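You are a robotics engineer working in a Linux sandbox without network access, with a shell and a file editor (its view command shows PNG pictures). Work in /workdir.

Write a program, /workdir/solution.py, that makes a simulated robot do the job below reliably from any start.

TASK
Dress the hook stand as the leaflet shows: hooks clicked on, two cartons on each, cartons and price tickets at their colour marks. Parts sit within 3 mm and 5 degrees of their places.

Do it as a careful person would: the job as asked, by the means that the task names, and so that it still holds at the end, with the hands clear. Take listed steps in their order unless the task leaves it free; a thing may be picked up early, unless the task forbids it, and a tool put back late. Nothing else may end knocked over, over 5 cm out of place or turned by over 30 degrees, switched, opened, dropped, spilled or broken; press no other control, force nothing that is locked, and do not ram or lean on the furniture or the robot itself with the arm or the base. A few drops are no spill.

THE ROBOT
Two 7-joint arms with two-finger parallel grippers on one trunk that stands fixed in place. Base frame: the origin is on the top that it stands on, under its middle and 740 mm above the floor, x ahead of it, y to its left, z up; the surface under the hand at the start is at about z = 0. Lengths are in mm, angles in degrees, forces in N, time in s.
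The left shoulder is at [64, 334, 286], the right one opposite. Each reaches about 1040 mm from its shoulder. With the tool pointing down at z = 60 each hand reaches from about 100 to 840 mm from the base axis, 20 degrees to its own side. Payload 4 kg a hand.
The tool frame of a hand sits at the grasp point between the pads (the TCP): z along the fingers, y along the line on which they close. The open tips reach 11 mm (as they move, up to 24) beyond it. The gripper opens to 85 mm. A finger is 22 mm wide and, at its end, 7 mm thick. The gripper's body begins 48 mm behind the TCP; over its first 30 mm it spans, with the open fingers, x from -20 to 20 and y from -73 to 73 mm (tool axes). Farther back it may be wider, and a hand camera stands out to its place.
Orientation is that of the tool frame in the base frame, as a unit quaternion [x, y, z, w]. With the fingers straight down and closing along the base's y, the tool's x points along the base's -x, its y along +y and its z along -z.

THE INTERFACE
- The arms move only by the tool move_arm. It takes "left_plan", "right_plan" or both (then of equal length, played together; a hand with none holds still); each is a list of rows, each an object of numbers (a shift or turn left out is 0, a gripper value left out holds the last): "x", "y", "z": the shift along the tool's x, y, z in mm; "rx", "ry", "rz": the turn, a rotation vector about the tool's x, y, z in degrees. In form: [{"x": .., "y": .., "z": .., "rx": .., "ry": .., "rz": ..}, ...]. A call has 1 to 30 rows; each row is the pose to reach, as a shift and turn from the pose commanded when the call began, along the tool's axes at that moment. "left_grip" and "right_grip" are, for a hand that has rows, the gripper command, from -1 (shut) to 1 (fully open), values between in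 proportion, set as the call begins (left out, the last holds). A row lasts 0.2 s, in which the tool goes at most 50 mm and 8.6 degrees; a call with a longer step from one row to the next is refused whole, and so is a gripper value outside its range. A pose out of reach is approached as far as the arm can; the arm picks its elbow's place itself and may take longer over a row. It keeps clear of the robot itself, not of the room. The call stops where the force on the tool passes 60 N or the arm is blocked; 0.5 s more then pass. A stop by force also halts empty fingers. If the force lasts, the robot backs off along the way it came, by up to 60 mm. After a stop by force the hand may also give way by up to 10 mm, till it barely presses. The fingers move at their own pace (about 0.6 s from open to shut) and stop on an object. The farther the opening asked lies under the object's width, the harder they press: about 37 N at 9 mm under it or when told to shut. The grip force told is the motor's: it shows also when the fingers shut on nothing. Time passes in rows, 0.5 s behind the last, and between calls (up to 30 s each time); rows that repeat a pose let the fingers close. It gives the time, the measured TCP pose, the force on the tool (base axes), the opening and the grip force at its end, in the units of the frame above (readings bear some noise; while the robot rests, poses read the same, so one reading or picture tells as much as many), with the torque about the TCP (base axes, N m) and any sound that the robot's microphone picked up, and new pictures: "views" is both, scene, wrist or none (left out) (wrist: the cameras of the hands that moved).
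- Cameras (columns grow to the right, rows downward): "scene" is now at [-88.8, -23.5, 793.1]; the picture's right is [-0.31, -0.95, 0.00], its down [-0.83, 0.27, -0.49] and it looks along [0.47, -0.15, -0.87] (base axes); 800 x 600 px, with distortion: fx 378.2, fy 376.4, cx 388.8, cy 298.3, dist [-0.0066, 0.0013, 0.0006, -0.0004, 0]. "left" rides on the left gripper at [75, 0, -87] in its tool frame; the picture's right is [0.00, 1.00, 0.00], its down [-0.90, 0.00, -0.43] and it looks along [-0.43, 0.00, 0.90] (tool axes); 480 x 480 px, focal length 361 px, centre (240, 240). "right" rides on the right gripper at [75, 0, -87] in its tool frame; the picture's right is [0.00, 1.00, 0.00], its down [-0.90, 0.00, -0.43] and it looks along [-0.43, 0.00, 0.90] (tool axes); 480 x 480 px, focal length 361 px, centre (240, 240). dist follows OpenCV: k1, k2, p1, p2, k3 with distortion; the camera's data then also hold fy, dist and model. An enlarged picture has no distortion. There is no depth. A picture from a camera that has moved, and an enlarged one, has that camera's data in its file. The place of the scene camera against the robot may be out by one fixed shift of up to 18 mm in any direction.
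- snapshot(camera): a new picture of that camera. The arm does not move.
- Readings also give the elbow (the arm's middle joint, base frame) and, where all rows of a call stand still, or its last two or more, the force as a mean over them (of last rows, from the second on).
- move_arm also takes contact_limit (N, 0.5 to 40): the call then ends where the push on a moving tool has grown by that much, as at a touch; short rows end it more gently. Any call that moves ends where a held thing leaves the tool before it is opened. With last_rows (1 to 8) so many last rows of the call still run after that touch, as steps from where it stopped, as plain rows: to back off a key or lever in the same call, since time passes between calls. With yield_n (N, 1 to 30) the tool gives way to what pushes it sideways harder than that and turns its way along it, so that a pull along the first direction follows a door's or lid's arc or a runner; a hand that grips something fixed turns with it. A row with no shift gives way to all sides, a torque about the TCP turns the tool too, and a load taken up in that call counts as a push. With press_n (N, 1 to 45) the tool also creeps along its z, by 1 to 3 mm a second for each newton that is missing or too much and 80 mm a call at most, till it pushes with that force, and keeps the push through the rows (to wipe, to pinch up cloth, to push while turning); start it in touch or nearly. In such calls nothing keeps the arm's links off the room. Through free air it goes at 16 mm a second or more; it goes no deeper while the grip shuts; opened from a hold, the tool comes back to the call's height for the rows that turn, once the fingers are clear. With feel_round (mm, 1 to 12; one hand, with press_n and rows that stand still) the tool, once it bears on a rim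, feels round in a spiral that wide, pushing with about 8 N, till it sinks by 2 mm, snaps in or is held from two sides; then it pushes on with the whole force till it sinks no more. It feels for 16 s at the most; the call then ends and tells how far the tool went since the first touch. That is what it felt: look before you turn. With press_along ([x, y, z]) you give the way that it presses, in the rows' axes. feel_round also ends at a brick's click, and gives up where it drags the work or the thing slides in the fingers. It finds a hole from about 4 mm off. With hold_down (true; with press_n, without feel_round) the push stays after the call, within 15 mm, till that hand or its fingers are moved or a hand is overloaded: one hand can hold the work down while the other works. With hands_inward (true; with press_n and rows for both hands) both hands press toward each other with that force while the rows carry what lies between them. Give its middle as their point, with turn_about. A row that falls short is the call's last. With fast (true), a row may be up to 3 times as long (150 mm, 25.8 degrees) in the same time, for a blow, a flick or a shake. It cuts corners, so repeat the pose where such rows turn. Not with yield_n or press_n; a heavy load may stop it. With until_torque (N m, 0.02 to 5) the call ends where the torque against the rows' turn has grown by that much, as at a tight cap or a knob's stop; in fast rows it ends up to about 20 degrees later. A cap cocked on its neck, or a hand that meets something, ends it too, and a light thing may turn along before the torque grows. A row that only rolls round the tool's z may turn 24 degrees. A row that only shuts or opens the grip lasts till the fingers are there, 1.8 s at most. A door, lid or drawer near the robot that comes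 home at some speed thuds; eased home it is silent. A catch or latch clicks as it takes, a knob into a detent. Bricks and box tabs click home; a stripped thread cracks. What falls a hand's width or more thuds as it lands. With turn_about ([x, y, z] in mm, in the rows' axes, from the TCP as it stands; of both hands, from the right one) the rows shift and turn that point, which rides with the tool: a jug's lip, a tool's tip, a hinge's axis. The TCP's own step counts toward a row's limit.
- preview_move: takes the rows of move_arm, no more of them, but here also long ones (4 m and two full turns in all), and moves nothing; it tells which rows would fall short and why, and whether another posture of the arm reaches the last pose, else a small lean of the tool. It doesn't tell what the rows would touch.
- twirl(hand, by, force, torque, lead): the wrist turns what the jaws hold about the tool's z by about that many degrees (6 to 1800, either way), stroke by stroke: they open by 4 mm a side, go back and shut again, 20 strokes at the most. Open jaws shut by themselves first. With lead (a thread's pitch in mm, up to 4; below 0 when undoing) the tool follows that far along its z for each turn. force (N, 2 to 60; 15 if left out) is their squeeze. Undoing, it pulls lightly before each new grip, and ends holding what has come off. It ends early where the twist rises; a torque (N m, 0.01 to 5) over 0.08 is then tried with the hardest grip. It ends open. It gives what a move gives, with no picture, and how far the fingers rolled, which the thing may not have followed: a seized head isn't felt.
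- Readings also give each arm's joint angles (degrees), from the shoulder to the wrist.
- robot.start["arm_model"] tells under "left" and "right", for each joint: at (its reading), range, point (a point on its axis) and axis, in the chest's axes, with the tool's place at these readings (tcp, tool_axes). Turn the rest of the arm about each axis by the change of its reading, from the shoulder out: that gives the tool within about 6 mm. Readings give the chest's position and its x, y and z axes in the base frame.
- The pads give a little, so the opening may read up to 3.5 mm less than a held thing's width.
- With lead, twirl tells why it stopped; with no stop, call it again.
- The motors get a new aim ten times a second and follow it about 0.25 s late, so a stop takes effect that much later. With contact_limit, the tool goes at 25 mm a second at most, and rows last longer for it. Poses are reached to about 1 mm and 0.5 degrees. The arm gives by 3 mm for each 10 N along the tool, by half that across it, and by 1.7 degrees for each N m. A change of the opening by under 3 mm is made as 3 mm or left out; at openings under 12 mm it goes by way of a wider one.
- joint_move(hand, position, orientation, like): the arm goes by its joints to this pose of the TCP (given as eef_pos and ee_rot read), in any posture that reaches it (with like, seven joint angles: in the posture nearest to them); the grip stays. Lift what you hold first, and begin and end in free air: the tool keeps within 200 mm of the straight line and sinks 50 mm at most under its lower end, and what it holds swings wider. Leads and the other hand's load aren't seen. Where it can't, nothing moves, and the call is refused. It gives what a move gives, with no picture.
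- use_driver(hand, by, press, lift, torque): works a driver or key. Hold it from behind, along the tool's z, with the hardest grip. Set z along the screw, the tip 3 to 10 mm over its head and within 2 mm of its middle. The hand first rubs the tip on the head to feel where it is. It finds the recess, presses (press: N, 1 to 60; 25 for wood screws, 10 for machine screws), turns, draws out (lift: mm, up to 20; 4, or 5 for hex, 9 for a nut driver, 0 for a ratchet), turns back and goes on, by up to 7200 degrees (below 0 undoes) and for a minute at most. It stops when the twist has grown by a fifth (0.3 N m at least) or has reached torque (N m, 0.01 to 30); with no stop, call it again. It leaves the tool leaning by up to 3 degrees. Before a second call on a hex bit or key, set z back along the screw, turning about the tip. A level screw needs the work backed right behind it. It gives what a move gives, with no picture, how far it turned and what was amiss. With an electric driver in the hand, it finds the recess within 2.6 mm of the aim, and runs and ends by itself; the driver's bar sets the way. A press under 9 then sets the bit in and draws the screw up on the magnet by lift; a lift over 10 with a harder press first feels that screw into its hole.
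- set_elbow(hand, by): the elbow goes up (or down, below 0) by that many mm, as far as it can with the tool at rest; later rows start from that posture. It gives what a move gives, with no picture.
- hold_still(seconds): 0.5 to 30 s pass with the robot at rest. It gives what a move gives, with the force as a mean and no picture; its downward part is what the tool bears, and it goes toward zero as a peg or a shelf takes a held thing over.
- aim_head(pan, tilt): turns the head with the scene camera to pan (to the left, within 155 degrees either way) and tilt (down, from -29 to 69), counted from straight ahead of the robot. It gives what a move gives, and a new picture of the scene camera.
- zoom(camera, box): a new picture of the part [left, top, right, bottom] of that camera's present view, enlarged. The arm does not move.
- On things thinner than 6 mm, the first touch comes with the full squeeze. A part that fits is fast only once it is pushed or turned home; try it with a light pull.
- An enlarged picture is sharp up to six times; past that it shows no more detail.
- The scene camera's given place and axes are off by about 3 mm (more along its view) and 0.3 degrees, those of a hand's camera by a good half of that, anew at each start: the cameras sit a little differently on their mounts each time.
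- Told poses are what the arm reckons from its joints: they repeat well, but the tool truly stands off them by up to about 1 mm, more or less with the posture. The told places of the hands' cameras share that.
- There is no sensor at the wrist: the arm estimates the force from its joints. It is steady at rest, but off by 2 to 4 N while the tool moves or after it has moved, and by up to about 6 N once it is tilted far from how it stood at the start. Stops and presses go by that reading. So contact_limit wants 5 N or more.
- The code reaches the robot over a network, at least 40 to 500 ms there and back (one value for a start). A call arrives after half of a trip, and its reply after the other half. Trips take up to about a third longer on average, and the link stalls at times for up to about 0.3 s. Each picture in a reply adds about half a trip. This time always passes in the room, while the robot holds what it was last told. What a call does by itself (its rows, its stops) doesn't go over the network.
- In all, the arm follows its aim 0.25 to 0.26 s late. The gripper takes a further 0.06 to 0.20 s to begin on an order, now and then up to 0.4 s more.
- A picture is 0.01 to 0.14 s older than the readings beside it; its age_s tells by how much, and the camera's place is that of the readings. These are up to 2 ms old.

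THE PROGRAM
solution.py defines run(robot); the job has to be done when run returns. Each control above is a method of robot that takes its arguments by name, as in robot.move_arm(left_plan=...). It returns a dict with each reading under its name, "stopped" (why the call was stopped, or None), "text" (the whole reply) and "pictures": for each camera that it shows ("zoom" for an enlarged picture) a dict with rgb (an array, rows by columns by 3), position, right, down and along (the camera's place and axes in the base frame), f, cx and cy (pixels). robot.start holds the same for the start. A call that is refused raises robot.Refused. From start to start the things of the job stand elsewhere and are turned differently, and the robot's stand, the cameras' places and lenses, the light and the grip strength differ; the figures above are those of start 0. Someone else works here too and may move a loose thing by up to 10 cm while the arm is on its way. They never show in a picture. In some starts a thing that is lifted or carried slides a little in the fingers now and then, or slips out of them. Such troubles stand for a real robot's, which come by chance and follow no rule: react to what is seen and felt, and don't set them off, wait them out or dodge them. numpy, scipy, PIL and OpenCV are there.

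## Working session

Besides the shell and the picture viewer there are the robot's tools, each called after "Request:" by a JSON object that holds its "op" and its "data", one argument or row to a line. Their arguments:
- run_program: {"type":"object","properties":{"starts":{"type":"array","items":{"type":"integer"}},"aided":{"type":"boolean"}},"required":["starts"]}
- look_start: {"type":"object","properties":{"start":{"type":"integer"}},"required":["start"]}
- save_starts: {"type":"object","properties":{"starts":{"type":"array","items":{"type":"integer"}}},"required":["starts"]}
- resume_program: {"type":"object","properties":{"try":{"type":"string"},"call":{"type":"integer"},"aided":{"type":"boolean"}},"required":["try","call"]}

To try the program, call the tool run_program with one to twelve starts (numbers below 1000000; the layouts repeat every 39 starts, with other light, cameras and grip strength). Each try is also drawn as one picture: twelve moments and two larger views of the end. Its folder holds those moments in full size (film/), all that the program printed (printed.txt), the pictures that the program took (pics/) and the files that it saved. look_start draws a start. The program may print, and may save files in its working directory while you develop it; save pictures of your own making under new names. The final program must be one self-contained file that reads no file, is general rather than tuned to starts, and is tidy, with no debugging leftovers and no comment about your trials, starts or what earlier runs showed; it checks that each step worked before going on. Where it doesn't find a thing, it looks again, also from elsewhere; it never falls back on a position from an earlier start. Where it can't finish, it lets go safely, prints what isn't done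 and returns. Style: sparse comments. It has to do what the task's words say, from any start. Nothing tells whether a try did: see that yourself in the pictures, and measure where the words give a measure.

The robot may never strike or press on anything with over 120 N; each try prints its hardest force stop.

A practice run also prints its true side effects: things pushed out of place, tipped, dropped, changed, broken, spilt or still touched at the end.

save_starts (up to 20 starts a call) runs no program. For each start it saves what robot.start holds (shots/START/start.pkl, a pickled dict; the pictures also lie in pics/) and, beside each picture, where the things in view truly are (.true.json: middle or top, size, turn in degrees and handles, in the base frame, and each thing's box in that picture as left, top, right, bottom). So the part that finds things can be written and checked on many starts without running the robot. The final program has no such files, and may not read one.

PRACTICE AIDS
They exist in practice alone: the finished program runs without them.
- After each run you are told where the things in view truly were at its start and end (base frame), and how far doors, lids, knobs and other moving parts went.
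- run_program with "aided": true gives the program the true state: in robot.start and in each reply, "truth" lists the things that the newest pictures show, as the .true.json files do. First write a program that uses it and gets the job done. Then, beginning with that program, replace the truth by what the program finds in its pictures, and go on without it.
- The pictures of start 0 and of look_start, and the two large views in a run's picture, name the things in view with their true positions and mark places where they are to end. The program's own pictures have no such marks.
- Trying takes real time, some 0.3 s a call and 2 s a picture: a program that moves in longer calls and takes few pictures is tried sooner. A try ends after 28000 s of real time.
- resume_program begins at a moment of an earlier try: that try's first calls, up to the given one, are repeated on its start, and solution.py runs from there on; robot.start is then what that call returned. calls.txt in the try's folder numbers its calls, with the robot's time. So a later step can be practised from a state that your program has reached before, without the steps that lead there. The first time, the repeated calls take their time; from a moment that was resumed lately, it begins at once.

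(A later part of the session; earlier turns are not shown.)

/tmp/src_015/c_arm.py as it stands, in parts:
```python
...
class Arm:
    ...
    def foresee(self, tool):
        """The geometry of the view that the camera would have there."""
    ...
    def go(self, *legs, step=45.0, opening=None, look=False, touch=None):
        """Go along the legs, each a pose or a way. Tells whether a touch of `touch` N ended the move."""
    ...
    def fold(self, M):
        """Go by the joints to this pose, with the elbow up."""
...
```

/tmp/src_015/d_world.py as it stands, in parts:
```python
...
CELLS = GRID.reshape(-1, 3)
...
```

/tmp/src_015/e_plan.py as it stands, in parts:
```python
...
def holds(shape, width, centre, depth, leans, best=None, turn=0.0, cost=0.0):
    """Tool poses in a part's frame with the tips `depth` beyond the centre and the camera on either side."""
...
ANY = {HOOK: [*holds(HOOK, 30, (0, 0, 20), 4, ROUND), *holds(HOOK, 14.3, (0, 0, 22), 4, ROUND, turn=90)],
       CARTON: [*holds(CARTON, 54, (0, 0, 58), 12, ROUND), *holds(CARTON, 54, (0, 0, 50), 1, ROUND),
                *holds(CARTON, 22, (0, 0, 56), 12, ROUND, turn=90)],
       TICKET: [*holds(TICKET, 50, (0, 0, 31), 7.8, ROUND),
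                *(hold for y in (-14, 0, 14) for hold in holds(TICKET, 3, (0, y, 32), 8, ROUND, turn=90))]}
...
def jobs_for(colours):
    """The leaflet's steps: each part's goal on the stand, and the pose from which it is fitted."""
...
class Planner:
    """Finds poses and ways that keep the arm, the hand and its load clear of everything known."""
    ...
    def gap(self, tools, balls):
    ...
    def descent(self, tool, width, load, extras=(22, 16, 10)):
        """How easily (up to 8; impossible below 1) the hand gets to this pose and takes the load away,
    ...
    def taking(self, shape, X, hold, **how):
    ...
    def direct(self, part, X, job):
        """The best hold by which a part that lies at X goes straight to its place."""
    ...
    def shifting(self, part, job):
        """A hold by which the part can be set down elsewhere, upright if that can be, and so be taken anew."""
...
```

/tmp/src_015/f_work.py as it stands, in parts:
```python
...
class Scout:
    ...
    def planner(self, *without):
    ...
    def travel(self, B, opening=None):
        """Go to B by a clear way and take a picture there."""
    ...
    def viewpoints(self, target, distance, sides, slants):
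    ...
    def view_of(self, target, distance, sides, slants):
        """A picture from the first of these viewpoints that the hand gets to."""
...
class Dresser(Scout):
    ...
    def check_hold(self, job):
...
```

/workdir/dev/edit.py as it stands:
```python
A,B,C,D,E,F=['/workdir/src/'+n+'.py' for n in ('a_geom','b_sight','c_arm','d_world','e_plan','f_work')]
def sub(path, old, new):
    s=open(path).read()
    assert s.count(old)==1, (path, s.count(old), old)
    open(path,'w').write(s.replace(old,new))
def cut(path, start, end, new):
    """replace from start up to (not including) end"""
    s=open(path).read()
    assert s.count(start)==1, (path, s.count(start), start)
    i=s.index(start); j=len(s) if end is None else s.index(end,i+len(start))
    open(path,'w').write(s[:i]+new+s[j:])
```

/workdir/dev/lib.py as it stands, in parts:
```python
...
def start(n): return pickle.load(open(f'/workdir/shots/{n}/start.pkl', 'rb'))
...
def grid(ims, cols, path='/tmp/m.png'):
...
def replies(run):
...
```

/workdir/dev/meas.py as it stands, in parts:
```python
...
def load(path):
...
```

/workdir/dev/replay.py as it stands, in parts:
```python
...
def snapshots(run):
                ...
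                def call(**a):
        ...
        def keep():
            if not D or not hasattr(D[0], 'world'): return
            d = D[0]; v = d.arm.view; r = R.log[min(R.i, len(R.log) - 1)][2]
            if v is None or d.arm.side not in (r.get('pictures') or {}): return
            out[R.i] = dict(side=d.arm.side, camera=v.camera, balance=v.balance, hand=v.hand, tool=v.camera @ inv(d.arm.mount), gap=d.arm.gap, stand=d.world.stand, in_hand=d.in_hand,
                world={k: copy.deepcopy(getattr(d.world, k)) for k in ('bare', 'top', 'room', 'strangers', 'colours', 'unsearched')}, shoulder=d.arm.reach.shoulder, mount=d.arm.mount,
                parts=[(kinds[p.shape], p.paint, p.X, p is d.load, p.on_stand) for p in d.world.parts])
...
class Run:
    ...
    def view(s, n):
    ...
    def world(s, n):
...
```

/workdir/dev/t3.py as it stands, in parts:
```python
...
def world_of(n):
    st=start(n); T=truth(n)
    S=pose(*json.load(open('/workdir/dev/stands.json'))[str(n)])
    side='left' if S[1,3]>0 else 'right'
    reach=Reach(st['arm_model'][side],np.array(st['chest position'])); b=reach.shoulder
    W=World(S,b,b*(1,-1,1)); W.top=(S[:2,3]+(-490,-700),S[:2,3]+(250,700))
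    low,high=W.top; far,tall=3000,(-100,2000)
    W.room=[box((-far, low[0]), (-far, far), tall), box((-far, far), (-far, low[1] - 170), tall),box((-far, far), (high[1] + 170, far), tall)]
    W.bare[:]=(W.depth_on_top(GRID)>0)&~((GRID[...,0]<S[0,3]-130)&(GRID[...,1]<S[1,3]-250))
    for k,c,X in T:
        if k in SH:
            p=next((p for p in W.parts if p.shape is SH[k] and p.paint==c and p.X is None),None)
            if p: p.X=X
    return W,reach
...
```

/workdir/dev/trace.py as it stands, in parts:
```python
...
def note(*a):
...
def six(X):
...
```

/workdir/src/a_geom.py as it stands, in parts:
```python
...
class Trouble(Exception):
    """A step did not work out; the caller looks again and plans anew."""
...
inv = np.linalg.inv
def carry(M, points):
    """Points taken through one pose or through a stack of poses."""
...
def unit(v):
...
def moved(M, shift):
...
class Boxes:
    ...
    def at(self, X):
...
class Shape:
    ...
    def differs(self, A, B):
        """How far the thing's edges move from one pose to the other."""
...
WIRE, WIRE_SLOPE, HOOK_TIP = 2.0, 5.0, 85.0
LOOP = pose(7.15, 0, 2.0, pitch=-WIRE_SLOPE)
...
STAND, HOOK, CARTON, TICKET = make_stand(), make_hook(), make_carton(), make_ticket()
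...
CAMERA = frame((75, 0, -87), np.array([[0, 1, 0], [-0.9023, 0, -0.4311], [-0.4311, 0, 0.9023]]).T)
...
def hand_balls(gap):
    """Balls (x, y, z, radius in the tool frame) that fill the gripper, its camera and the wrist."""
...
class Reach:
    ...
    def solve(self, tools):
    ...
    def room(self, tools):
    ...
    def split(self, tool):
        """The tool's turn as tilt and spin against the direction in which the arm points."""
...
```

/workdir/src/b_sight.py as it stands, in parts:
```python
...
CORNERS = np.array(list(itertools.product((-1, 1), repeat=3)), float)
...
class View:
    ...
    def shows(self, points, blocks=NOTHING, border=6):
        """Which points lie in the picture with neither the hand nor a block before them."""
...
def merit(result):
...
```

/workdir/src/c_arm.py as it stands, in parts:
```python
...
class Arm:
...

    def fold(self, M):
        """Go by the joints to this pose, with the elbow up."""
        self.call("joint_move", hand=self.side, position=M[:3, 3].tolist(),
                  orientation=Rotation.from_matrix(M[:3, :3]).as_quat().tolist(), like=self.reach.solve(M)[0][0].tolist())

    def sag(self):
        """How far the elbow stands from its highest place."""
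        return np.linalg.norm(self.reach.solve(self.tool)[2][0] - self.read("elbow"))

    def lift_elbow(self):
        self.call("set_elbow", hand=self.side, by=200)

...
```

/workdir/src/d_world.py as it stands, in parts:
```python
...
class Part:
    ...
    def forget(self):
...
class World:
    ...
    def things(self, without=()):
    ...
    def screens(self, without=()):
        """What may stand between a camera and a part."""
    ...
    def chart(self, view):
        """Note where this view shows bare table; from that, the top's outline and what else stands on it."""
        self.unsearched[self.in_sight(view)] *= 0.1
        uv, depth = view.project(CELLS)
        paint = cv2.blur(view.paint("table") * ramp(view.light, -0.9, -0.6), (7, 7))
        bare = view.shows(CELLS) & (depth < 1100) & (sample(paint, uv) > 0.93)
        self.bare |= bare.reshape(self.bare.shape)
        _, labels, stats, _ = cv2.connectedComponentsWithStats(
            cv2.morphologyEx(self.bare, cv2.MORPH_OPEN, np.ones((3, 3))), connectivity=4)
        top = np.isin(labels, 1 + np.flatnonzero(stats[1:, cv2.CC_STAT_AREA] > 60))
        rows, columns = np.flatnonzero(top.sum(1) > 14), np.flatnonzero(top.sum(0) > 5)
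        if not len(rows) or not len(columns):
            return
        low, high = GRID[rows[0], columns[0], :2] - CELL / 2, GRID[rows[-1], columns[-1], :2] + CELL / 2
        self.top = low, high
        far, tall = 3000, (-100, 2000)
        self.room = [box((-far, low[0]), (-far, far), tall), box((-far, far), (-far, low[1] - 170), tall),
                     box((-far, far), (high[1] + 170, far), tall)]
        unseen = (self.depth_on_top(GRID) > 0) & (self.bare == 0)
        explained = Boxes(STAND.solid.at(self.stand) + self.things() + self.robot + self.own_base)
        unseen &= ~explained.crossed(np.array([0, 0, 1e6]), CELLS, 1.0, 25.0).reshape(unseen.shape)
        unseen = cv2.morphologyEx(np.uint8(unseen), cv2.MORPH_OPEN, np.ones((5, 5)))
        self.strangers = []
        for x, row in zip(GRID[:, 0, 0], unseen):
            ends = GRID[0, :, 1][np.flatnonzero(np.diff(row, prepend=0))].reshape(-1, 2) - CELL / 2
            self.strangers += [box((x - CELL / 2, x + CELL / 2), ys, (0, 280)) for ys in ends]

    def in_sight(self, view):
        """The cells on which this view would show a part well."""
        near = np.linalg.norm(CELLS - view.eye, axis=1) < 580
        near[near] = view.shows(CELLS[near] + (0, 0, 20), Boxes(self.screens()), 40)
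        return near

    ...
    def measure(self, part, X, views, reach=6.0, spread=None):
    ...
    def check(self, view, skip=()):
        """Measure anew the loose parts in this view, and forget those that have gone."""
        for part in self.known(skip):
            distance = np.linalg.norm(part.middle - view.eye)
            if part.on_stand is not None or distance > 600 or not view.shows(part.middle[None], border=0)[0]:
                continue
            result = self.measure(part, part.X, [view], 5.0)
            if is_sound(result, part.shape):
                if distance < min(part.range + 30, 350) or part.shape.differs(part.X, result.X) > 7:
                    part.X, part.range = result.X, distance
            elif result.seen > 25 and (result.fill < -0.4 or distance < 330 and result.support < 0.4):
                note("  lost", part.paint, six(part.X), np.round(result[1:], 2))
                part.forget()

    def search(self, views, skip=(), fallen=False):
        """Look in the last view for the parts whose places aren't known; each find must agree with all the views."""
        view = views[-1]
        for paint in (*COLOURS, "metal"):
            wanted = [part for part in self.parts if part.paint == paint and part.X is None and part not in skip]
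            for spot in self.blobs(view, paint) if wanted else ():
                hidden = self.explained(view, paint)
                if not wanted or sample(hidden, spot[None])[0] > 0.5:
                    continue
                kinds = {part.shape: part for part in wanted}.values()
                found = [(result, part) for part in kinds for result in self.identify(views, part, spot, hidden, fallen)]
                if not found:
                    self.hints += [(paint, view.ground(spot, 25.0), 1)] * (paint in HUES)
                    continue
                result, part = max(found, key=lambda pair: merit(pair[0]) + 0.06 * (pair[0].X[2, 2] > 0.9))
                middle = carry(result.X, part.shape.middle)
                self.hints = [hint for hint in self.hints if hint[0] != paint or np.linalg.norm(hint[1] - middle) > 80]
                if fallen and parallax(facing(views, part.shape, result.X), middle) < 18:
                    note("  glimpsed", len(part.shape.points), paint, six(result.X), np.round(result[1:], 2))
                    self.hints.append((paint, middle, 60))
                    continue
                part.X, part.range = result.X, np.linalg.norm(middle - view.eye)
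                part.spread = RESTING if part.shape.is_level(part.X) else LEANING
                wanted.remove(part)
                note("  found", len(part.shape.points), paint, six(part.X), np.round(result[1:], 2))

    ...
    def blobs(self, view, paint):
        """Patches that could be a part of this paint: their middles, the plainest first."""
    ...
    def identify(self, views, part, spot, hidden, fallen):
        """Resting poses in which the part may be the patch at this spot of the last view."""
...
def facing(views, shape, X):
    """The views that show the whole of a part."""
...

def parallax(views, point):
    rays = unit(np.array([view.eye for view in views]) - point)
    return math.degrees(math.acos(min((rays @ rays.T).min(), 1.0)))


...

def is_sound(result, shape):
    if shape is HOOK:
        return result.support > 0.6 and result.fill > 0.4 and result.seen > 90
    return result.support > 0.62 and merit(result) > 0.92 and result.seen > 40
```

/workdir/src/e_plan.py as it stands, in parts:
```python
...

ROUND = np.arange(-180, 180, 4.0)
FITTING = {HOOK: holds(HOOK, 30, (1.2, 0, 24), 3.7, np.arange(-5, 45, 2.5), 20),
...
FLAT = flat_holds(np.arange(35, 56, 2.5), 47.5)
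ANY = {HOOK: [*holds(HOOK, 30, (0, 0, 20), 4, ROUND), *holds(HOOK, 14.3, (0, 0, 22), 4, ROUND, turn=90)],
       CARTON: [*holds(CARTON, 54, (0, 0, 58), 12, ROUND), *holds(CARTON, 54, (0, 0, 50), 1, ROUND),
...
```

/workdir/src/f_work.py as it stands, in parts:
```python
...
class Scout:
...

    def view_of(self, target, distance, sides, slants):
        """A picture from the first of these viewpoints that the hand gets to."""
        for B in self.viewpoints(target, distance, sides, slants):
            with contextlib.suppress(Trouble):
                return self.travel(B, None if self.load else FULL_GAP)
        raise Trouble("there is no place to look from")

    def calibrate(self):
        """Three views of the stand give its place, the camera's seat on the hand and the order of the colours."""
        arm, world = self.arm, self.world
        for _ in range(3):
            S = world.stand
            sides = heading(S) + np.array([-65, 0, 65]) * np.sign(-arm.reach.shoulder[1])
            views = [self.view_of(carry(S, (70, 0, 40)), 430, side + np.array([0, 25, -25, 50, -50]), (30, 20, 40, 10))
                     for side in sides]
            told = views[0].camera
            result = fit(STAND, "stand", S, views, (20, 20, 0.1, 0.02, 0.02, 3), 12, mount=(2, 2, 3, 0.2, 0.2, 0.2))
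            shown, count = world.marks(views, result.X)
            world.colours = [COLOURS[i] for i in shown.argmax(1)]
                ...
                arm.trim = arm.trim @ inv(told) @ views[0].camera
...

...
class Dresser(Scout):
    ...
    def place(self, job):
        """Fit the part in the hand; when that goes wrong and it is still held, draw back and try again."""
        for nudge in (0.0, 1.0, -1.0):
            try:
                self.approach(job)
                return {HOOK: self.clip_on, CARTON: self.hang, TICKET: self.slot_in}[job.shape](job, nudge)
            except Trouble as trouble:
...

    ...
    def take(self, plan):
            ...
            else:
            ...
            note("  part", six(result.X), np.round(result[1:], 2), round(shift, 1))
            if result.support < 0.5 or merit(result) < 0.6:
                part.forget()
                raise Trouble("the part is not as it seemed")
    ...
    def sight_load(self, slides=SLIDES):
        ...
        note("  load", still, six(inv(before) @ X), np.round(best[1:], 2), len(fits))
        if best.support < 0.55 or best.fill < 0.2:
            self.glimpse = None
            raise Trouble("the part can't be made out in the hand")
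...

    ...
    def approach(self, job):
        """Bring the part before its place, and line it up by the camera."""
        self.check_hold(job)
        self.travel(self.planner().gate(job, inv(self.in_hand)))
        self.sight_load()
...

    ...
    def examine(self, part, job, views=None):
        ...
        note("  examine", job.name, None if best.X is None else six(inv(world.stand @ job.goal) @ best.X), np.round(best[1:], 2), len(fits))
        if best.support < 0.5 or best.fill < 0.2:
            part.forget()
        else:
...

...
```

```bash
cd /workdir && cat runs/015_start4/trace.txt; python3 - <<'E'
import sys; sys.path.insert(0,'dev')
from lib import *
for n in range(26):
    s=start(n); S=json.load(open('dev/stands.json'))[str(n)]
    print(n,np.round(S[:2]),'L',np.round(s['left_eef_pos']),np.round(s['left_joint angles']),'R',np.round(s['right_eef_pos']),np.round(s['right_joint angles']))
print(replies('015_start4')[1][2])
for r in ('015_start0','015_start1','015_start2','015_start3','015_start5'):
    x=replies(r)[1][2]; print(x['clock'],x['left_joint angles'],x['left_elbow'])
E
```

```text
[  0    0.0] REFUSED joint_move it found no way there; nothing moved
0 [ 255 -300] L [458. -44. 369.] [ 46.  34.   7.  48.  -4.  98. 139.] R [ 210. -781.  265.] [ -58.   25.   20.   83.   -9.   73. -100.]
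1 [ 255 -300] L [458. -41. 369.] [ 37.  34. -14.  48.   8.  98. 133.] R [ 351. -532.  354.] [ -16.    6.   22.   92.   -2.   83. -142.]
2 [ 205 -250] L [542. -34. 296.] [ 38.  44.   3.  44.  -2.  93. 144.] R [ 384. -497.  316.] [  -1.    8.   31.   97.   -4.   76. -147.]
3 [ 305 -300] L [458. -41. 369.] [ 48.  33.  13.  49.  -7.  98. 141.] R [ 404. -498.  318.] [   8.   12.   43.   94.   -8.   78. -144.]
4 [ 155 -250] L [460. -23. 369.] [ 44.  32.   6.  52.  -3.  96. 140.] R [ 408. -632.  274.] [ -35.   22.   10.   85.   -4.   73. -135.]
5 [ 255 -300] L [457. -50. 362.] [ 34.  36. -24.  48.  14.  98. 128.] R [ 365. -510.  337.] [  -3.    6.   32.   95.   -3.   80. -145.]
6 [ 305 -250] L [457. -53. 369.] [ 45.  35.   3.  46.  -2.  99. 137.] R [ 457. -576.  307.] [  -9.   24.   35.   80.  -14.   81. -136.]
7 [ 305 -250] L [542. -35. 291.] [ 34.  44.  -9.  44.   6.  92. 140.] R [ 439. -618.  298.] [ -20.   24.   27.   79.  -11.   79. -133.]
8 [ 305 -250] L [452. -86. 321.] [ 42.  38. -10.  50.   6.  92. 130.] R [ 460. -596.  292.] [ -15.   26.   30.   79.  -13.   79. -135.]
9 [ 305 -250] L [459. -28. 365.] [ 45.  32.   7.  52.  -4.  96. 141.] R [ 376. -502.  337.] [  -1.    7.   32.   94.   -4.   80. -147.]
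10 [ 155 -300] L [458. -44. 369.] [ 37.  35. -14.  48.   8.  98. 132.] R [ 429. -637.  263.] [ -33.   25.   11.   82.   -5.   73. -136.]
11 [ 205 -200] L [454. -70. 369.] [ 47.  37.   4.  43.  -2. 100. 136.] R [ 364. -521.  368.] [  -6.    6.   30.   89.   -3.   85. -144.]
12 [ 155 -300] L [460.  -6. 369.] [ 39.  30.  -1.  55.   1.  95. 140.] R [ 387. -494.  367.] [   2.    7.   33.   89.   -4.   85. -148.]
13 [ 305 -250] L [453. -80. 353.] [ 49.  37.   7.  45.  -4.  98. 136.] R [ 378. -390.  312.] [107. -44.  67. 104.  40.  95. 138.]
14 [ 305 -250] L [453. -81. 369.] [ 47.  38.   2.  40.  -1. 101. 134.] R [ 391. -476.  292.] [   6.    9.   35.  101.   -6.   72. -149.]
15 [ 205 -250] L [455. -69. 369.] [ 47.  37.   4.  43.  -2. 100. 136.] R [ 365. -460.  355.] [  -2.    2.   22.   95.   -1.   82. -155.]
16 [ 205 -200] L [456. -58. 369.] [ 47.  35.   7.  46.  -4.  99. 138.] R [ 432. -442.  292.] [  20.   15.   48.   97.  -11.   74. -150.]
17 [ 255 -250] L [460.  -5. 369.] [ 34.  30. -12.  55.   6.  95. 136.] R [ 172. -661.  320.] [ -42.    6.   33.   98.   -3.   76. -104.]
18 [ 305 -200] L [543.   9. 285.] [ 27.  40. -16.  54.  10.  87. 140.] R [ 439. -448.  366.] [  28.   16.   62.   84.  -14.   88. -147.]
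19 [155 200] L [ 62. 677. 351.] [-83.   5.   8.  94.  -1.  82. -89.] R [451.  90. 310.] [ 47.  38.   0.  52.  -0.  90. 133.]
20 [ 205 -300] L [542. -45. 286.] [ 34.  45. -10.  43.   7.  92. 139.] R [ 402. -590.  359.] [ -18.   17.   28.   79.   -8.   87. -135.]
21 [ 205 -250] L [459. -25. 370.] [ 36.  32. -13.  51.   7.  97. 134.] R [ 363. -511.  354.] [  -4.    6.   31.   93.   -3.   83. -145.]
22 [ 305 -250] L [459. -28. 369.] [ 41.  32.  -1.  51.   1.  97. 138.] R [ 435. -524.  335.] [   0.   17.   38.   84.  -10.   82. -142.]
23 [ 305 -250] L [459. -25. 369.] [ 36.  32. -13.  51.   7.  97. 134.] R [ 408. -513.  312.] [  -1.   13.   34.   93.   -7.   77. -144.]
24 [ 305 -250] L [460.  -3. 370.] [ 34.  30. -12.  55.   6.  95. 136.] R [ 411. -630.  308.] [ -30.   22.   16.   80.   -6.   79. -134.]
25 [ 305 -250] L [459. -27. 369.] [ 48.  32.  13.  52.  -7.  97. 143.] R [ 355. -517.  348.] [  -8.    5.   27.   94.   -2.   81. -144.]
{'refused': 'it found no way there; nothing moved'}
13.3 [1.6, -15.5, 1.0, 60.5, 1.0, 25.0, -0.5] [-52.0, 339.0, 690.9]
12.1 [0.4, -15.5, 0.6, 60.1, -0.8, 25.4, 0.7] [-51.9, 335.9, 691.0]
14.4 [0.8, -15.5, 0.5, 60.1, 0.6, 25.6, -0.5] [-52.1, 337.1, 691.1]
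12.8 [0.7, -15.4, 0.7, 59.9, -0.6, 25.7, 1.0] [-52.1, 337.1, 692.0]
11.3 [1.5, -15.5, 0.7, 60.4, 2.0, 25.3, -1.3] [-53.0, 338.0, 690.7]
```

```bash
cd /workdir && grep -n "TROUBLE\|found 284\|=====" runs/015_start3/trace.txt | head -20 | cut -c1-150; cat > /tmp/top.py <<'E'
import sys; sys.path.insert(0,'/workdir/dev')
from replay import *
def topmap(W,k=0.55):
    im=np.full((int(1100*k),int(2000*k),3),255,np.uint8)
    P=lambda p:(int((900-p[1])*k),int((700-p[0])*k))
    for c,b in zip(CELLS,W.bare.ravel()):
        if b: cv2.rectangle(im,P(c+(9,9,0)),P(c-(9,9,0)),(190,220,235),-1)
    def bx(bs,col):
        for F,h in bs:
            pts=cv2.convexHull(np.int32([P(q) for q in carry(F,CORNERS*h)])); cv2.polylines(im,[pts],True,col,1)
    bx(W.strangers,(0,0,255)); bx(W.robot+W.own_base,(120,120,120)); bx(STAND.solid.at(W.stand),(0,0,0)); bx(W.things(),(200,0,0))
    cv2.rectangle(im,P(W.top[0]),P(W.top[1]),(0,160,0),1)
    return im
if __name__=='__main__':
    ims=[]
    for a in sys.argv[1:]:
        run,n=a.split(':'); ims.append(topmap(Run(run).world(int(n))))
    grid(ims,2)
E
python3 /tmp/top.py 015_start3:70 015_start2:40 015_start5:11 015_start1:10
```

```text
7:[  4   21.8]   found 284 metal [233.7, -536.1, 0.4, -15.9, 4.9, 0.0] [  0.87 245.     0.72]
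13:[  5   31.0]   found 284 metal [426.7, -554.8, 1.1, 13.4, 5.0, 0.1] [  0.75 398.     0.37]
18:[  6   38.9]   found 284 metal [336.5, -17.1, 0.5, -29.1, 5.0, -0.1] [  0.85 261.     0.52]
21:[  9   51.0]   found 284 metal [90.9, -484.5, 0.5, -7.7, 5.8, -0.2] [  0.84 320.     0.53]
34:[ 19   95.2] ===== hook at the red mark
50:[ 33  126.0] ===== hook at the green mark
56:[ 38  137.1] TROUBLE the part can't be made out in the hand
59:[ 45  149.1] ===== hook at the blue mark
76:[ 59  174.5] ===== hook at the yellow mark
92:[ 73  200.6] ===== hook at the green mark
93:[ 73  200.6] TROUBLE there is no way to take the part
94:[ 74  202.3] ===== hook at the green mark
97:[ 76  212.1]   found 284 metal [91.6, -484.1, 0.6, -7.0, 4.9, 0.2] [  0.97 126.     0.85]
99:[ 76  212.1] TROUBLE there is no way to take the part
100:[ 77  214.5] ===== hook at the green mark
104:[ 81  227.6]   found 284 metal [91.3, -484.7, 0.6, -7.5, 4.9, -0.1] [  0.89 126.     0.78]
106:[ 81  227.6] TROUBLE there is no way to take the part
107:[ 82  230.0] ===== hook at the green mark
109:[ 84  237.9]   found 284 metal [91.7, -485.1, 0.6, -7.2, 4.9, -0.1] [  0.92 129.     0.97]
111:[ 84  237.9] TROUBLE there is no way to take the part
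```

View /tmp/m.png

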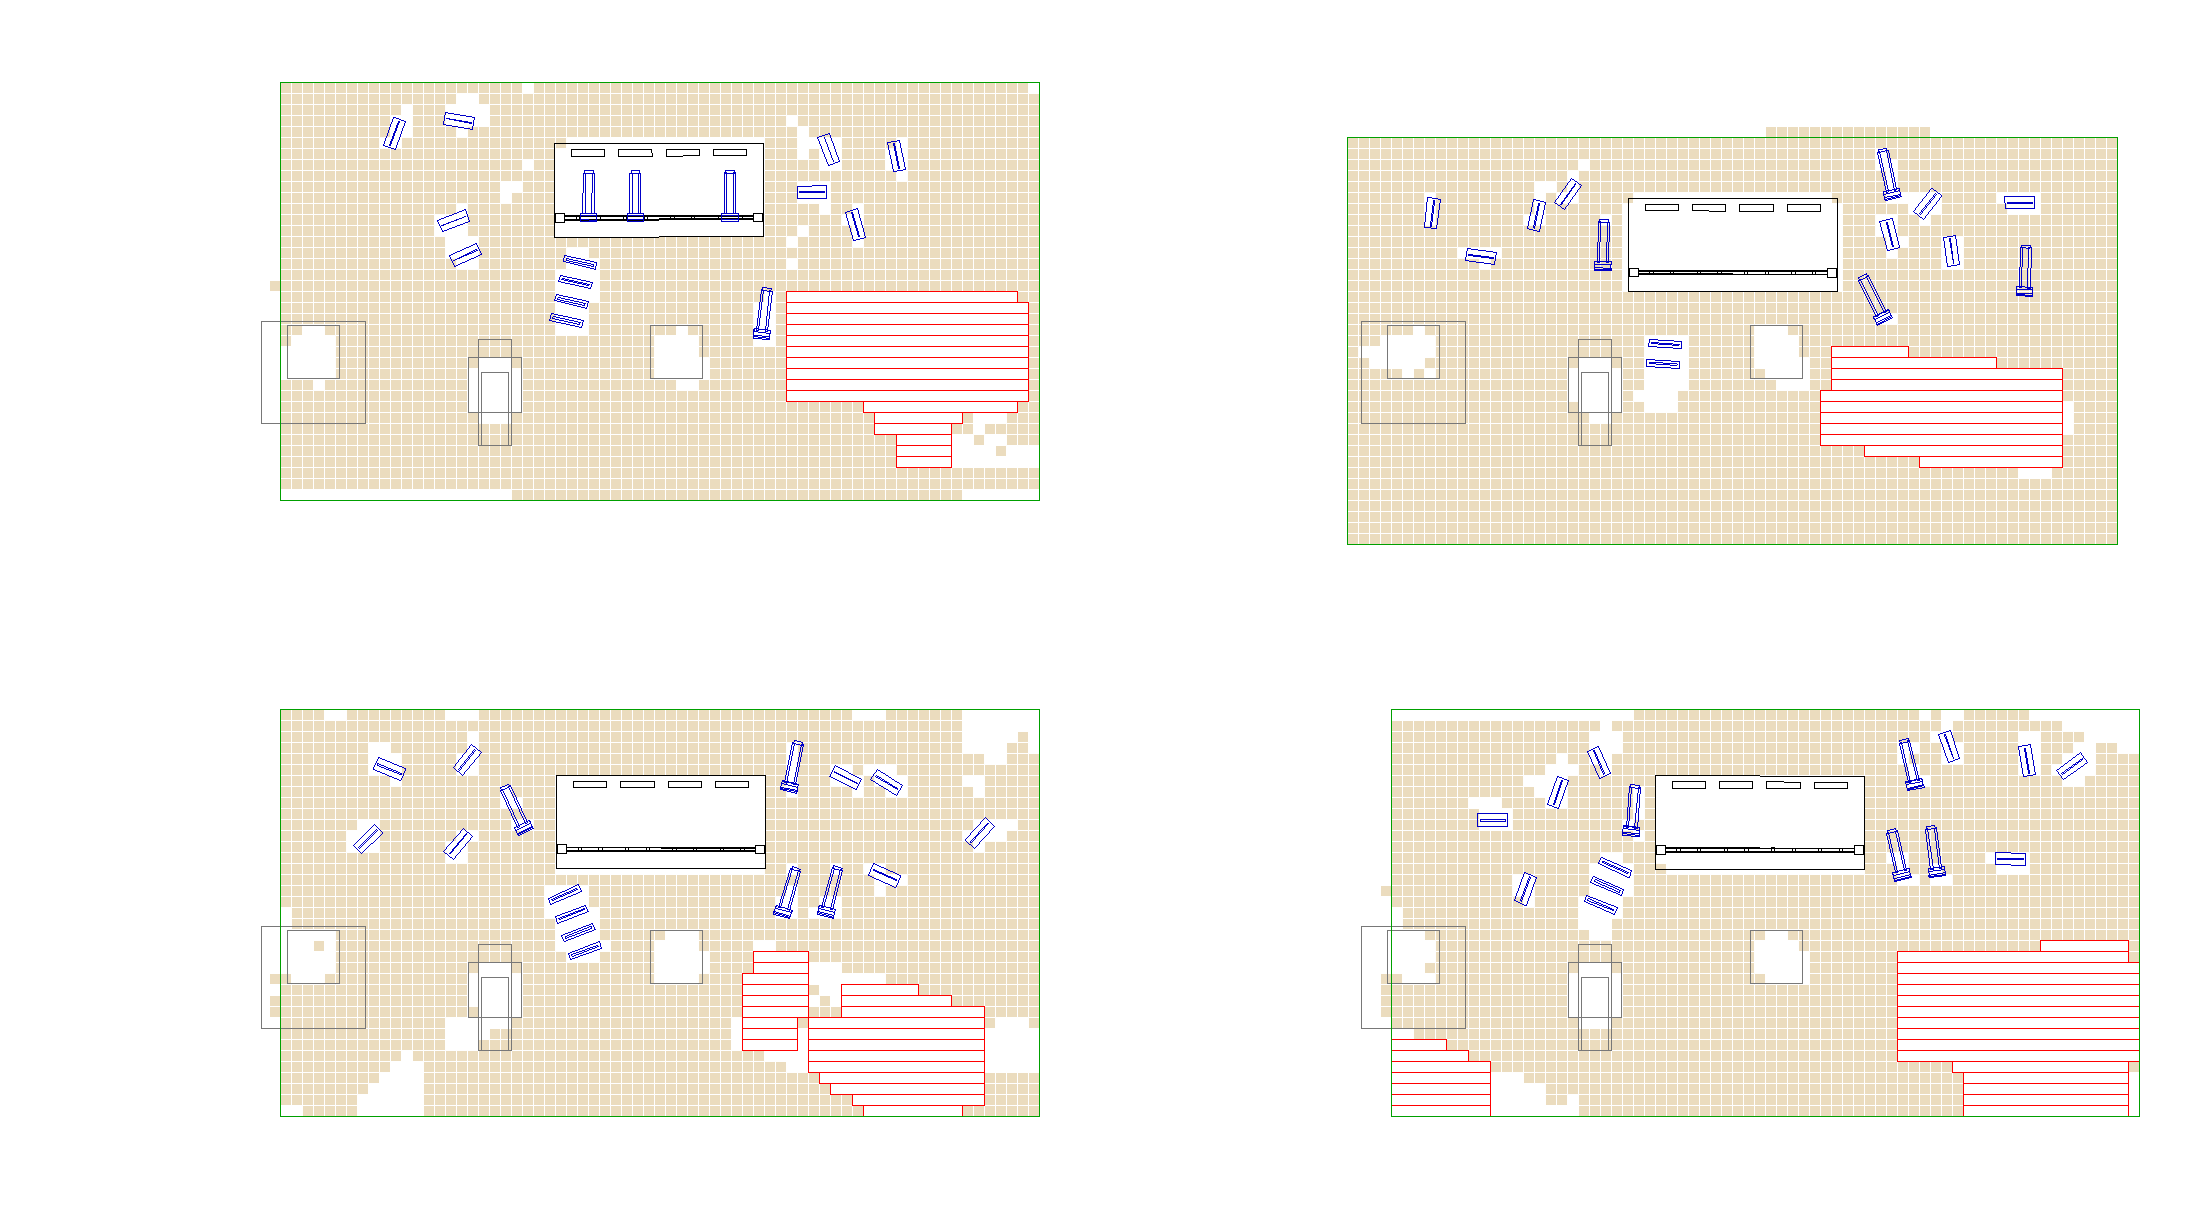

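```bash
cd /workdir && python3 - <<'E'
import sys; sys.path.insert(0,'dev')
from lib import *
ST=json.load(open('dev/stands.json'))
names=Counter()
for n in range(26):
    seen={}
    for f in glob.glob(f'shots/{n}/pics/*.true.json'):
        for t in json.load(open(f))['things']:
            if not any(k in t['name'] for k in ('carton','ticket','hook')) or 'rack' in t['name']: seen[t['name']]=t
    for k,t in seen.items():
        names[k]+=1
        if 'leaf' in k: print(n,np.round(ST[str(n)][:2]),k,t['centre'],t.get('size'),t['yaw'],t.get('foot_top_z'), 'rel',np.round(np.array(t['centre'][:2])-ST[str(n)][:2]))
print(names)
E
```

```text
Counter()
```

```bash
cd /workdir && python3 - <<'E'
import sys; sys.path.insert(0,'dev')
from replay import *
ims=[]
for run,ns in (('015_start5',(0,4,5,7,9,11)),('015_start3',(0,5,8,11,76,81))):
    r=Run(run)
    for n in ns:
        if n==0:
            p=r.log[0][2]['pictures']['scene']; im=cv2.resize(p['rgb'][:,:,::-1],(640,480))[:,160:]
        else:
            v=r.view(n); im=np.clip(v.rgb[:,:,::-1],0,255).astype(np.uint8)[::-1,::-1].copy()
        im=im.copy(); cv2.putText(im,str(n),(5,20),0,.7,(0,255,255),2); ims.append(im)
grid(ims,4)
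E
```

```text
(no output)
```

View /tmp/m.png

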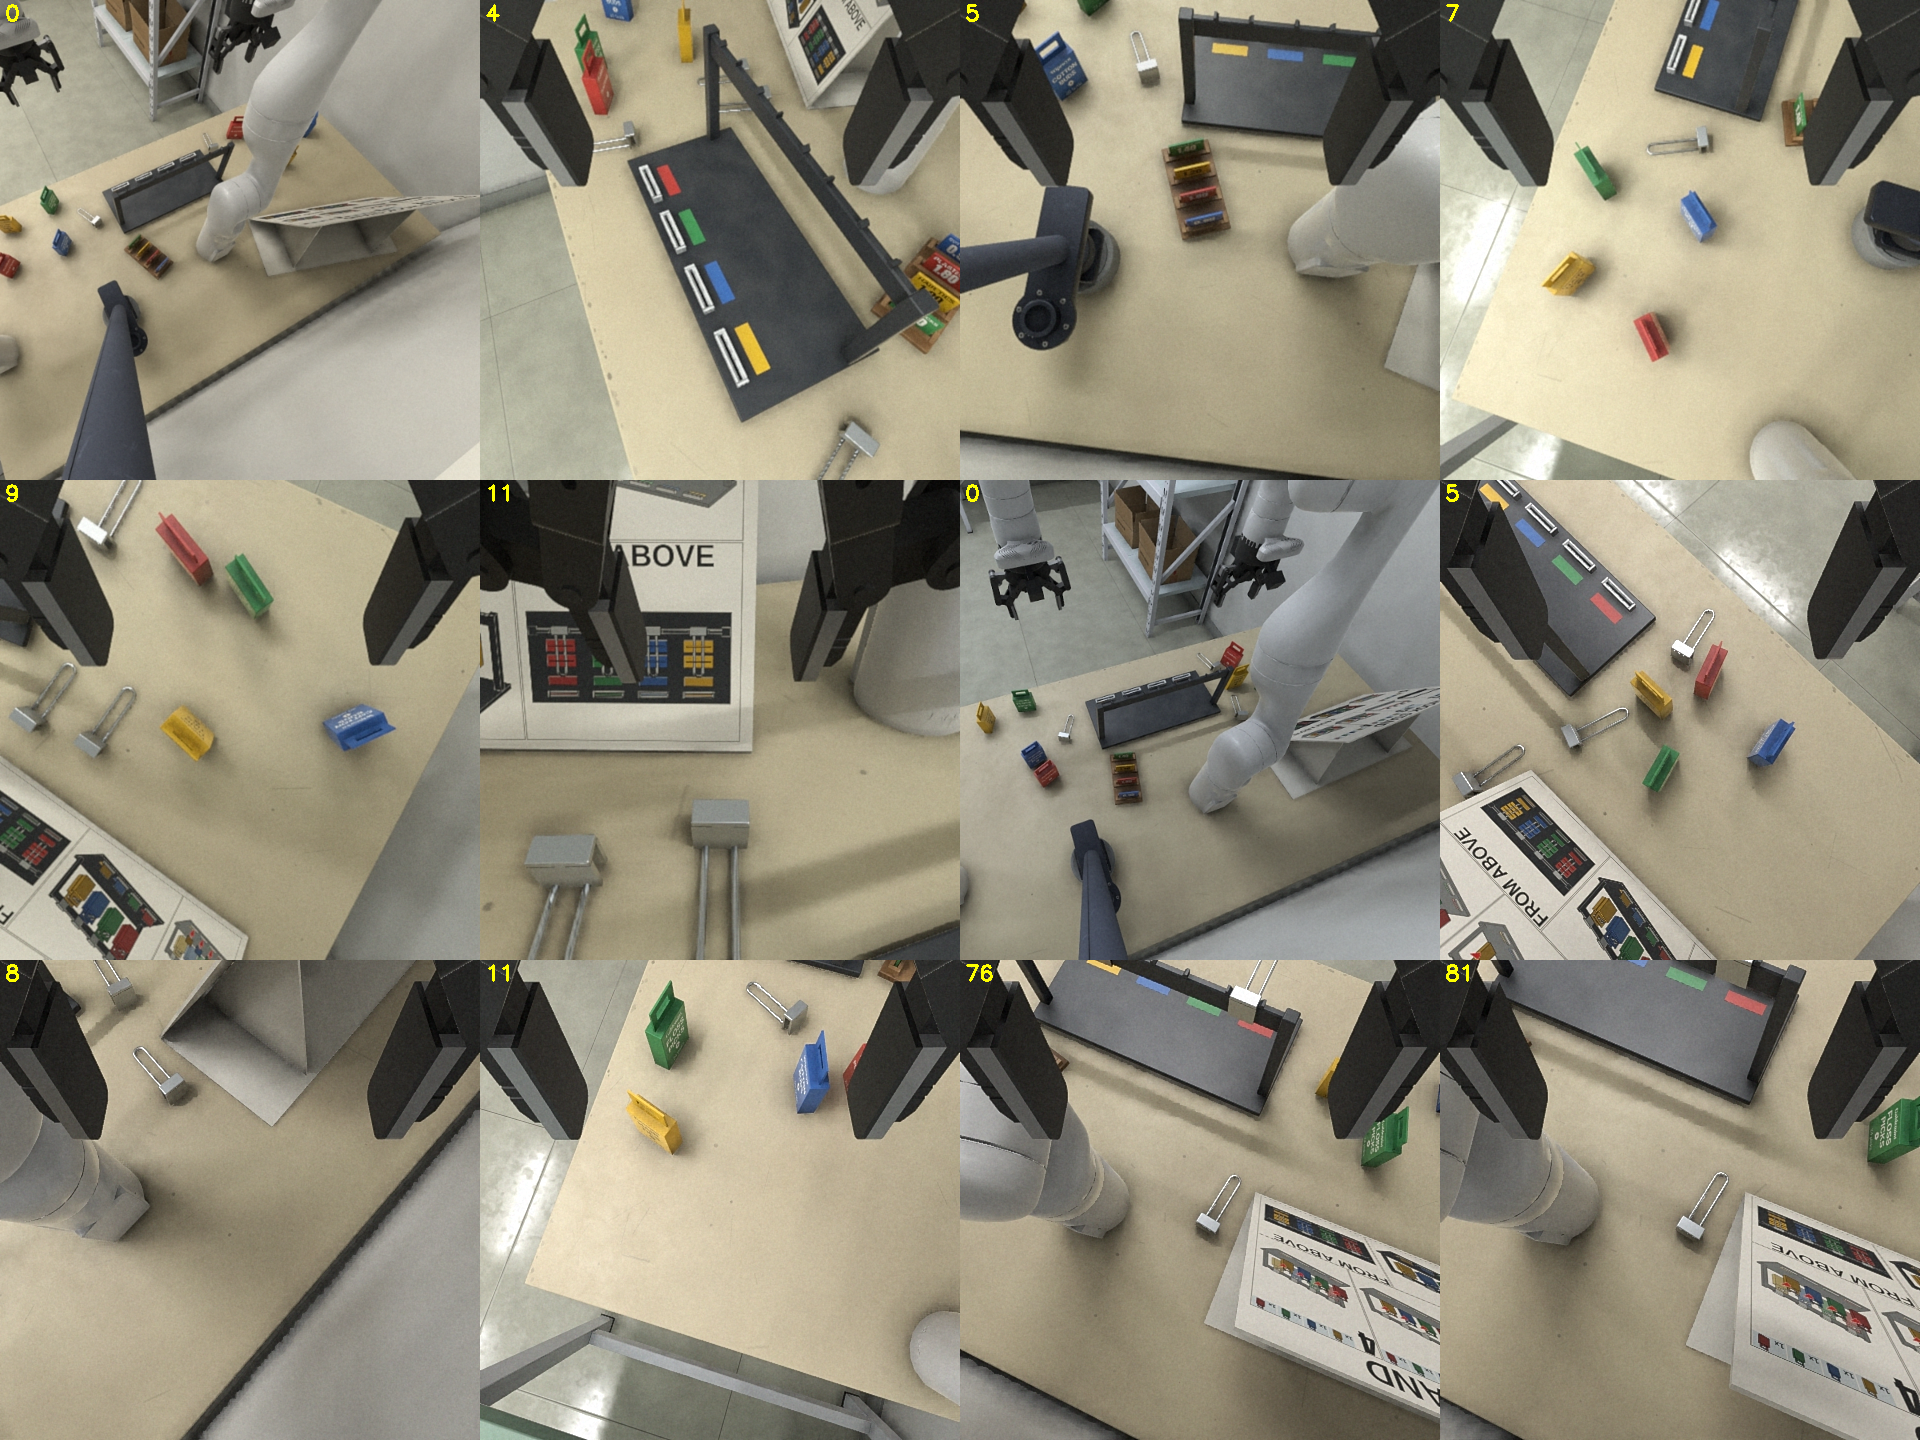

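```bash
cd /workdir && grep -h "examine hook\|press \[" runs/015_start[015]/trace.txt | head -12 | cut -c1-150; cat > /tmp/ed2.py <<'E'
import sys; sys.path.insert(0,'/workdir/dev')
from edit import *
# ---- world
cut(D,"def is_sound",None,'''def is_sound(result, shape):
    """Whether a fit is good enough to tell a new find."""
    if shape is HOOK:
        return result.support + result.fill > 1.25 and result.fill > 0.5 and result.seen > 90
    return result.support > 0.62 and merit(result) > 0.92 and result.seen > 40


def is_likely(result, shape):
    """Whether a fit is good enough to confirm a part where it is expected."""
    return result.support > 0.5 and result.fill > (0.45 if shape is HOOK else 0.2)
''')
cut(D,"            result = self.measure(part, part.X, [view], 5.0)\n","    def search",'''            result = self.measure(part, part.X, [view], 3.0)
            if not is_sound(result, part.shape):
                result = max(result, self.measure(part, part.X, [view], 7.0), key=merit)
            gone = result.fill < (0.15 if part.shape is HOOK else -0.4) or distance < 330 and result.support < 0.4
            if is_sound(result, part.shape):
                if distance < min(part.range + 30, 350) or part.shape.differs(part.X, result.X) > 7:
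                    part.X, part.range = result.X, distance
            elif gone and result.seen > 25 and shows_face(view, part.shape, part.X):
                note("  lost", part.paint, six(part.X), np.round(result[1:], 2))
                part.forget()

''')
sub(D,"def parallax(",'''def shows_face(view, shape, X):
    """A ticket can't be measured edge on."""
    return shape is not TICKET or abs(unit(carry(inv(X), view.eye) - shape.middle)[0]) > 0.25


def parallax(''')
sub(D,'''            for spot in self.blobs(view, paint) if wanted else ():
''','''            any_side = fallen or any(part.last_seen is not None for part in wanted)
            self.hints = [hint for hint in self.hints if hint[0] != paint or not self.in_sight(view, hint[1][None])[0]]
            for spot in self.blobs(view, paint) if wanted else ():
''')
sub(D,"self.identify(views, part, spot, hidden, fallen)]","self.identify(views, part, spot, hidden, any_side)]")
sub(D,'''                self.hints = [hint for hint in self.hints if hint[0] != paint or np.linalg.norm(hint[1] - middle) > 80]
                if fallen and parallax(facing(views, part.shape, result.X), middle) < 18:
''','''                if any_side and part.shape is not CARTON and parallax(facing(views, part.shape, result.X), middle) < 18:
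''')
sub(D,'''    def in_sight(self, view):
        """The cells on which this view would show a part well."""
        near = np.linalg.norm(CELLS - view.eye, axis=1) < 580
        near[near] = view.shows(CELLS[near] + (0, 0, 20), Boxes(self.screens()), 40)
''','''    def in_sight(self, view, spots=CELLS + (0, 0, 20)):
        """The spots at which this view would show a part well."""
        near = np.linalg.norm(spots - view.eye, axis=1) < 570
        near[near] = view.shows(spots[near], Boxes(self.screens()), 40)
''')
sub(D,'''        unseen = cv2.morphologyEx(np.uint8(unseen), cv2.MORPH_OPEN, np.ones((5, 5)))
''','''        unseen = cv2.morphologyEx(np.uint8(unseen), cv2.MORPH_OPEN, np.ones((5, 5)))
        unseen = cv2.morphologyEx(unseen, cv2.MORPH_CLOSE, np.ones((7, 7)))
''')
# ---- plan
sub(E,'''ROUND = np.arange''','''def loop_holds(leans):
    """For a hook with no room round its clip: by the loop, the fingers' lower corners down on the table."""
    return [hold for s, lean in itertools.product((35, 55), leans)
            for hold in holds(HOOK, 20, carry(LOOP, (s, 0, 11 * abs(math.sin(math.radians(lean))) - WIRE)), 0, [lean - WIRE_SLOPE])]


ROUND = np.arange''')
sub(E,'''*holds(HOOK, 14.3, (0, 0, 22), 4, ROUND, turn=90)],''','''*holds(HOOK, 14.3, (0, 0, 22), 4, ROUND, turn=90),
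              *loop_holds((25, 32, 39, 46, -25, -32))],''')
# ---- arm
cut(C,"    def fold(self","    def sag",'''    def fold(self, M):
        """Go by the joints to this pose, with the elbow up; where that is refused, again from nearer by."""
        goal = dict(position=M[:3, 3].tolist(), orientation=Rotation.from_matrix(M[:3, :3]).as_quat().tolist(),
                    like=self.reach.solve(M)[0][0].tolist())
        for _ in range(4):
            with contextlib.suppress(Trouble):
                return self.call("joint_move", hand=self.side, **goal)
            self.go(moved(self.tool, (M - self.tool)[:3, 3] / 4))
        raise Trouble(f"the {self.side} arm can't change its posture")

''')
# ---- work
sub(F,'''    def view_of(self, target, distance, sides, slants):
        """A picture from the first of these viewpoints that the hand gets to."""
        for B in self.viewpoints(target, distance, sides, slants):
''','''    def view_of(self, target, distance, sides, slants, suits=None):
        """A picture from the first of these viewpoints that suits and that the hand gets to."""
        for B in filter(suits or (lambda _: True), self.viewpoints(target, distance, sides, slants)):
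''')
sub(F,'''        for _ in range(3):
            if arm.foresee(descent.way[-1]).shows(carry(X, part.shape.hull)).mean() < 0.7:
                side = math.degrees(math.atan2(*(descent.way[-1] @ CAMERA - X)[1::-1, 3]))
                self.view_of(part.middle, 330, side + np.array([0, 40, -40, 90, -90, 180]), (25, 40, 10))
            else:
                self.travel(descent.way[-1], descent.opening)
''','''
        def suits(tool):
            view = arm.foresee(tool)
            return view.shows(carry(X, part.shape.hull)).mean() > 0.7 and shows_face(view, part.shape, X)

        for _ in range(3):
            if suits(descent.way[-1]):
                self.travel(descent.way[-1], descent.opening)
            else:
                side = math.degrees(math.atan2(*(descent.way[-1] @ CAMERA - X)[1::-1, 3]))
                self.view_of(part.middle, 330, side + np.array([0, 40, -40, 90, -90, 180]), (25, 40, 10), suits)
''')
sub(F,"            if result.support < 0.5 or merit(result) < 0.6:\n","            if not is_likely(result, part.shape):\n")
sub(F,"        if best.support < 0.55 or best.fill < 0.2:\n","        if not is_likely(best, part.shape):\n")
sub(F,"        if best.support < 0.5 or best.fill < 0.2:\n","        if not is_likely(best, part.shape):\n")
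sub(F,'''        for nudge in (0.0, 1.0, -1.0):
            try:
''','''        for nudge in (0.0, 1.0, -1.0):
            self.check_hold(job)
            try:
''')
sub(F,'''        self.check_hold(job)
        self.travel(self.planner().gate''','''        self.travel(self.planner().gate''')
E
python3 /tmp/ed2.py; cat > /tmp/t5.py <<'E'
import sys,time; sys.path.insert(0,'/workdir/dev')
from replay import *
W=Run('015_start3').world(70); job=jobs_for(W.colours)[1]
p=[p for p in W.parts[:4] if p.on_stand is None][0]; print(six(p.X))
t=time.time(); P=Planner(W.reach,W,[p]); print(P.direct(p,p.X,job)); pl=P.shifting(p,job); print(time.time()-t)
if pl: print(pl.worth,six(pl.hold.tool),pl.hold.width,pl.descent.ease,[six(M) for M in pl.descent.way],six(pl.spot))
for h in ANY[HOOK]:
    if (p.X@h.tool)[2,2]<-.3:
        d=P.taking(HOOK,p.X,h)
        if d.ease>-3: print(h.width,six(h.tool),round(d.ease,1),round(W.reach.room(p.X@h.tool),1),round(P.gap(p.X@h.tool,hand_balls(h.width+10)),1))
E
python3 /tmp/t5.py
```

```text
[ 30  119.2]   examine hook at the red mark [0.2, 0.1, 1.4, -0.8, -0.0, -0.1] [  1. 120.   1.] 1
[ 31  121.8]   press [0.3, -0.7, -0.6, -0.3, -0.0, -0.0] [-0.7  0.6  2.2] heard: snap
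[ 44  146.1]   examine hook at the green mark [0.1, 0.6, 1.0, 0.3, -0.1, 0.1] [  0.98 120.     1.  ] 1
[ 45  148.7]   press [0.4, -0.5, -0.2, -0.2, -0.0, 0.2] [-0.7  0.2  1.7] heard: snap
[ 58  171.9]   examine hook at the blue mark [-0.2, -0.2, 0.7, -0.8, -0.2, -0.1] [  1. 120.   1.] 1
[ 59  174.5]   press [-0.2, -0.7, 0.4, -0.2, 0.1, -0.0] [-0.3  0.1  1.1] heard: snap
[ 83  222.9]   examine hook at the yellow mark [-0.0, -0.4, 1.1, 1.0, -0.1, -0.3] [  0.98 120.     0.87] 1
[ 84  225.4]   press [0.8, -1.3, -0.7, 0.4, -0.0, 0.2] [ 0.4 -0.1  2.8] heard: snap
[ 18   62.1]   examine hook at the red mark [-0.0, 0.1, 1.1, 0.4, 0.0, 0.1] [  0.99 120.     1.  ] 1
[ 19   65.0]   press [0.6, 0.2, -0.7, -0.1, 0.3, 0.2] [ 0.6 -1.6  3.7] heard: snap
[ 32   92.5]   examine hook at the green mark [-0.1, 0.3, 0.9, 0.5, -0.3, -0.1] [  0.97 120.     1.  ] 1
[ 33   95.5]   press [-0.1, 0.5, -0.4, -0.1, 0.2, -0.0] [ 1.5 -2.9  3.3] heard: snap
[90.8, -485.0, 0.2, -6.3, 5.6, -0.2]
None
0.12178182601928711
```

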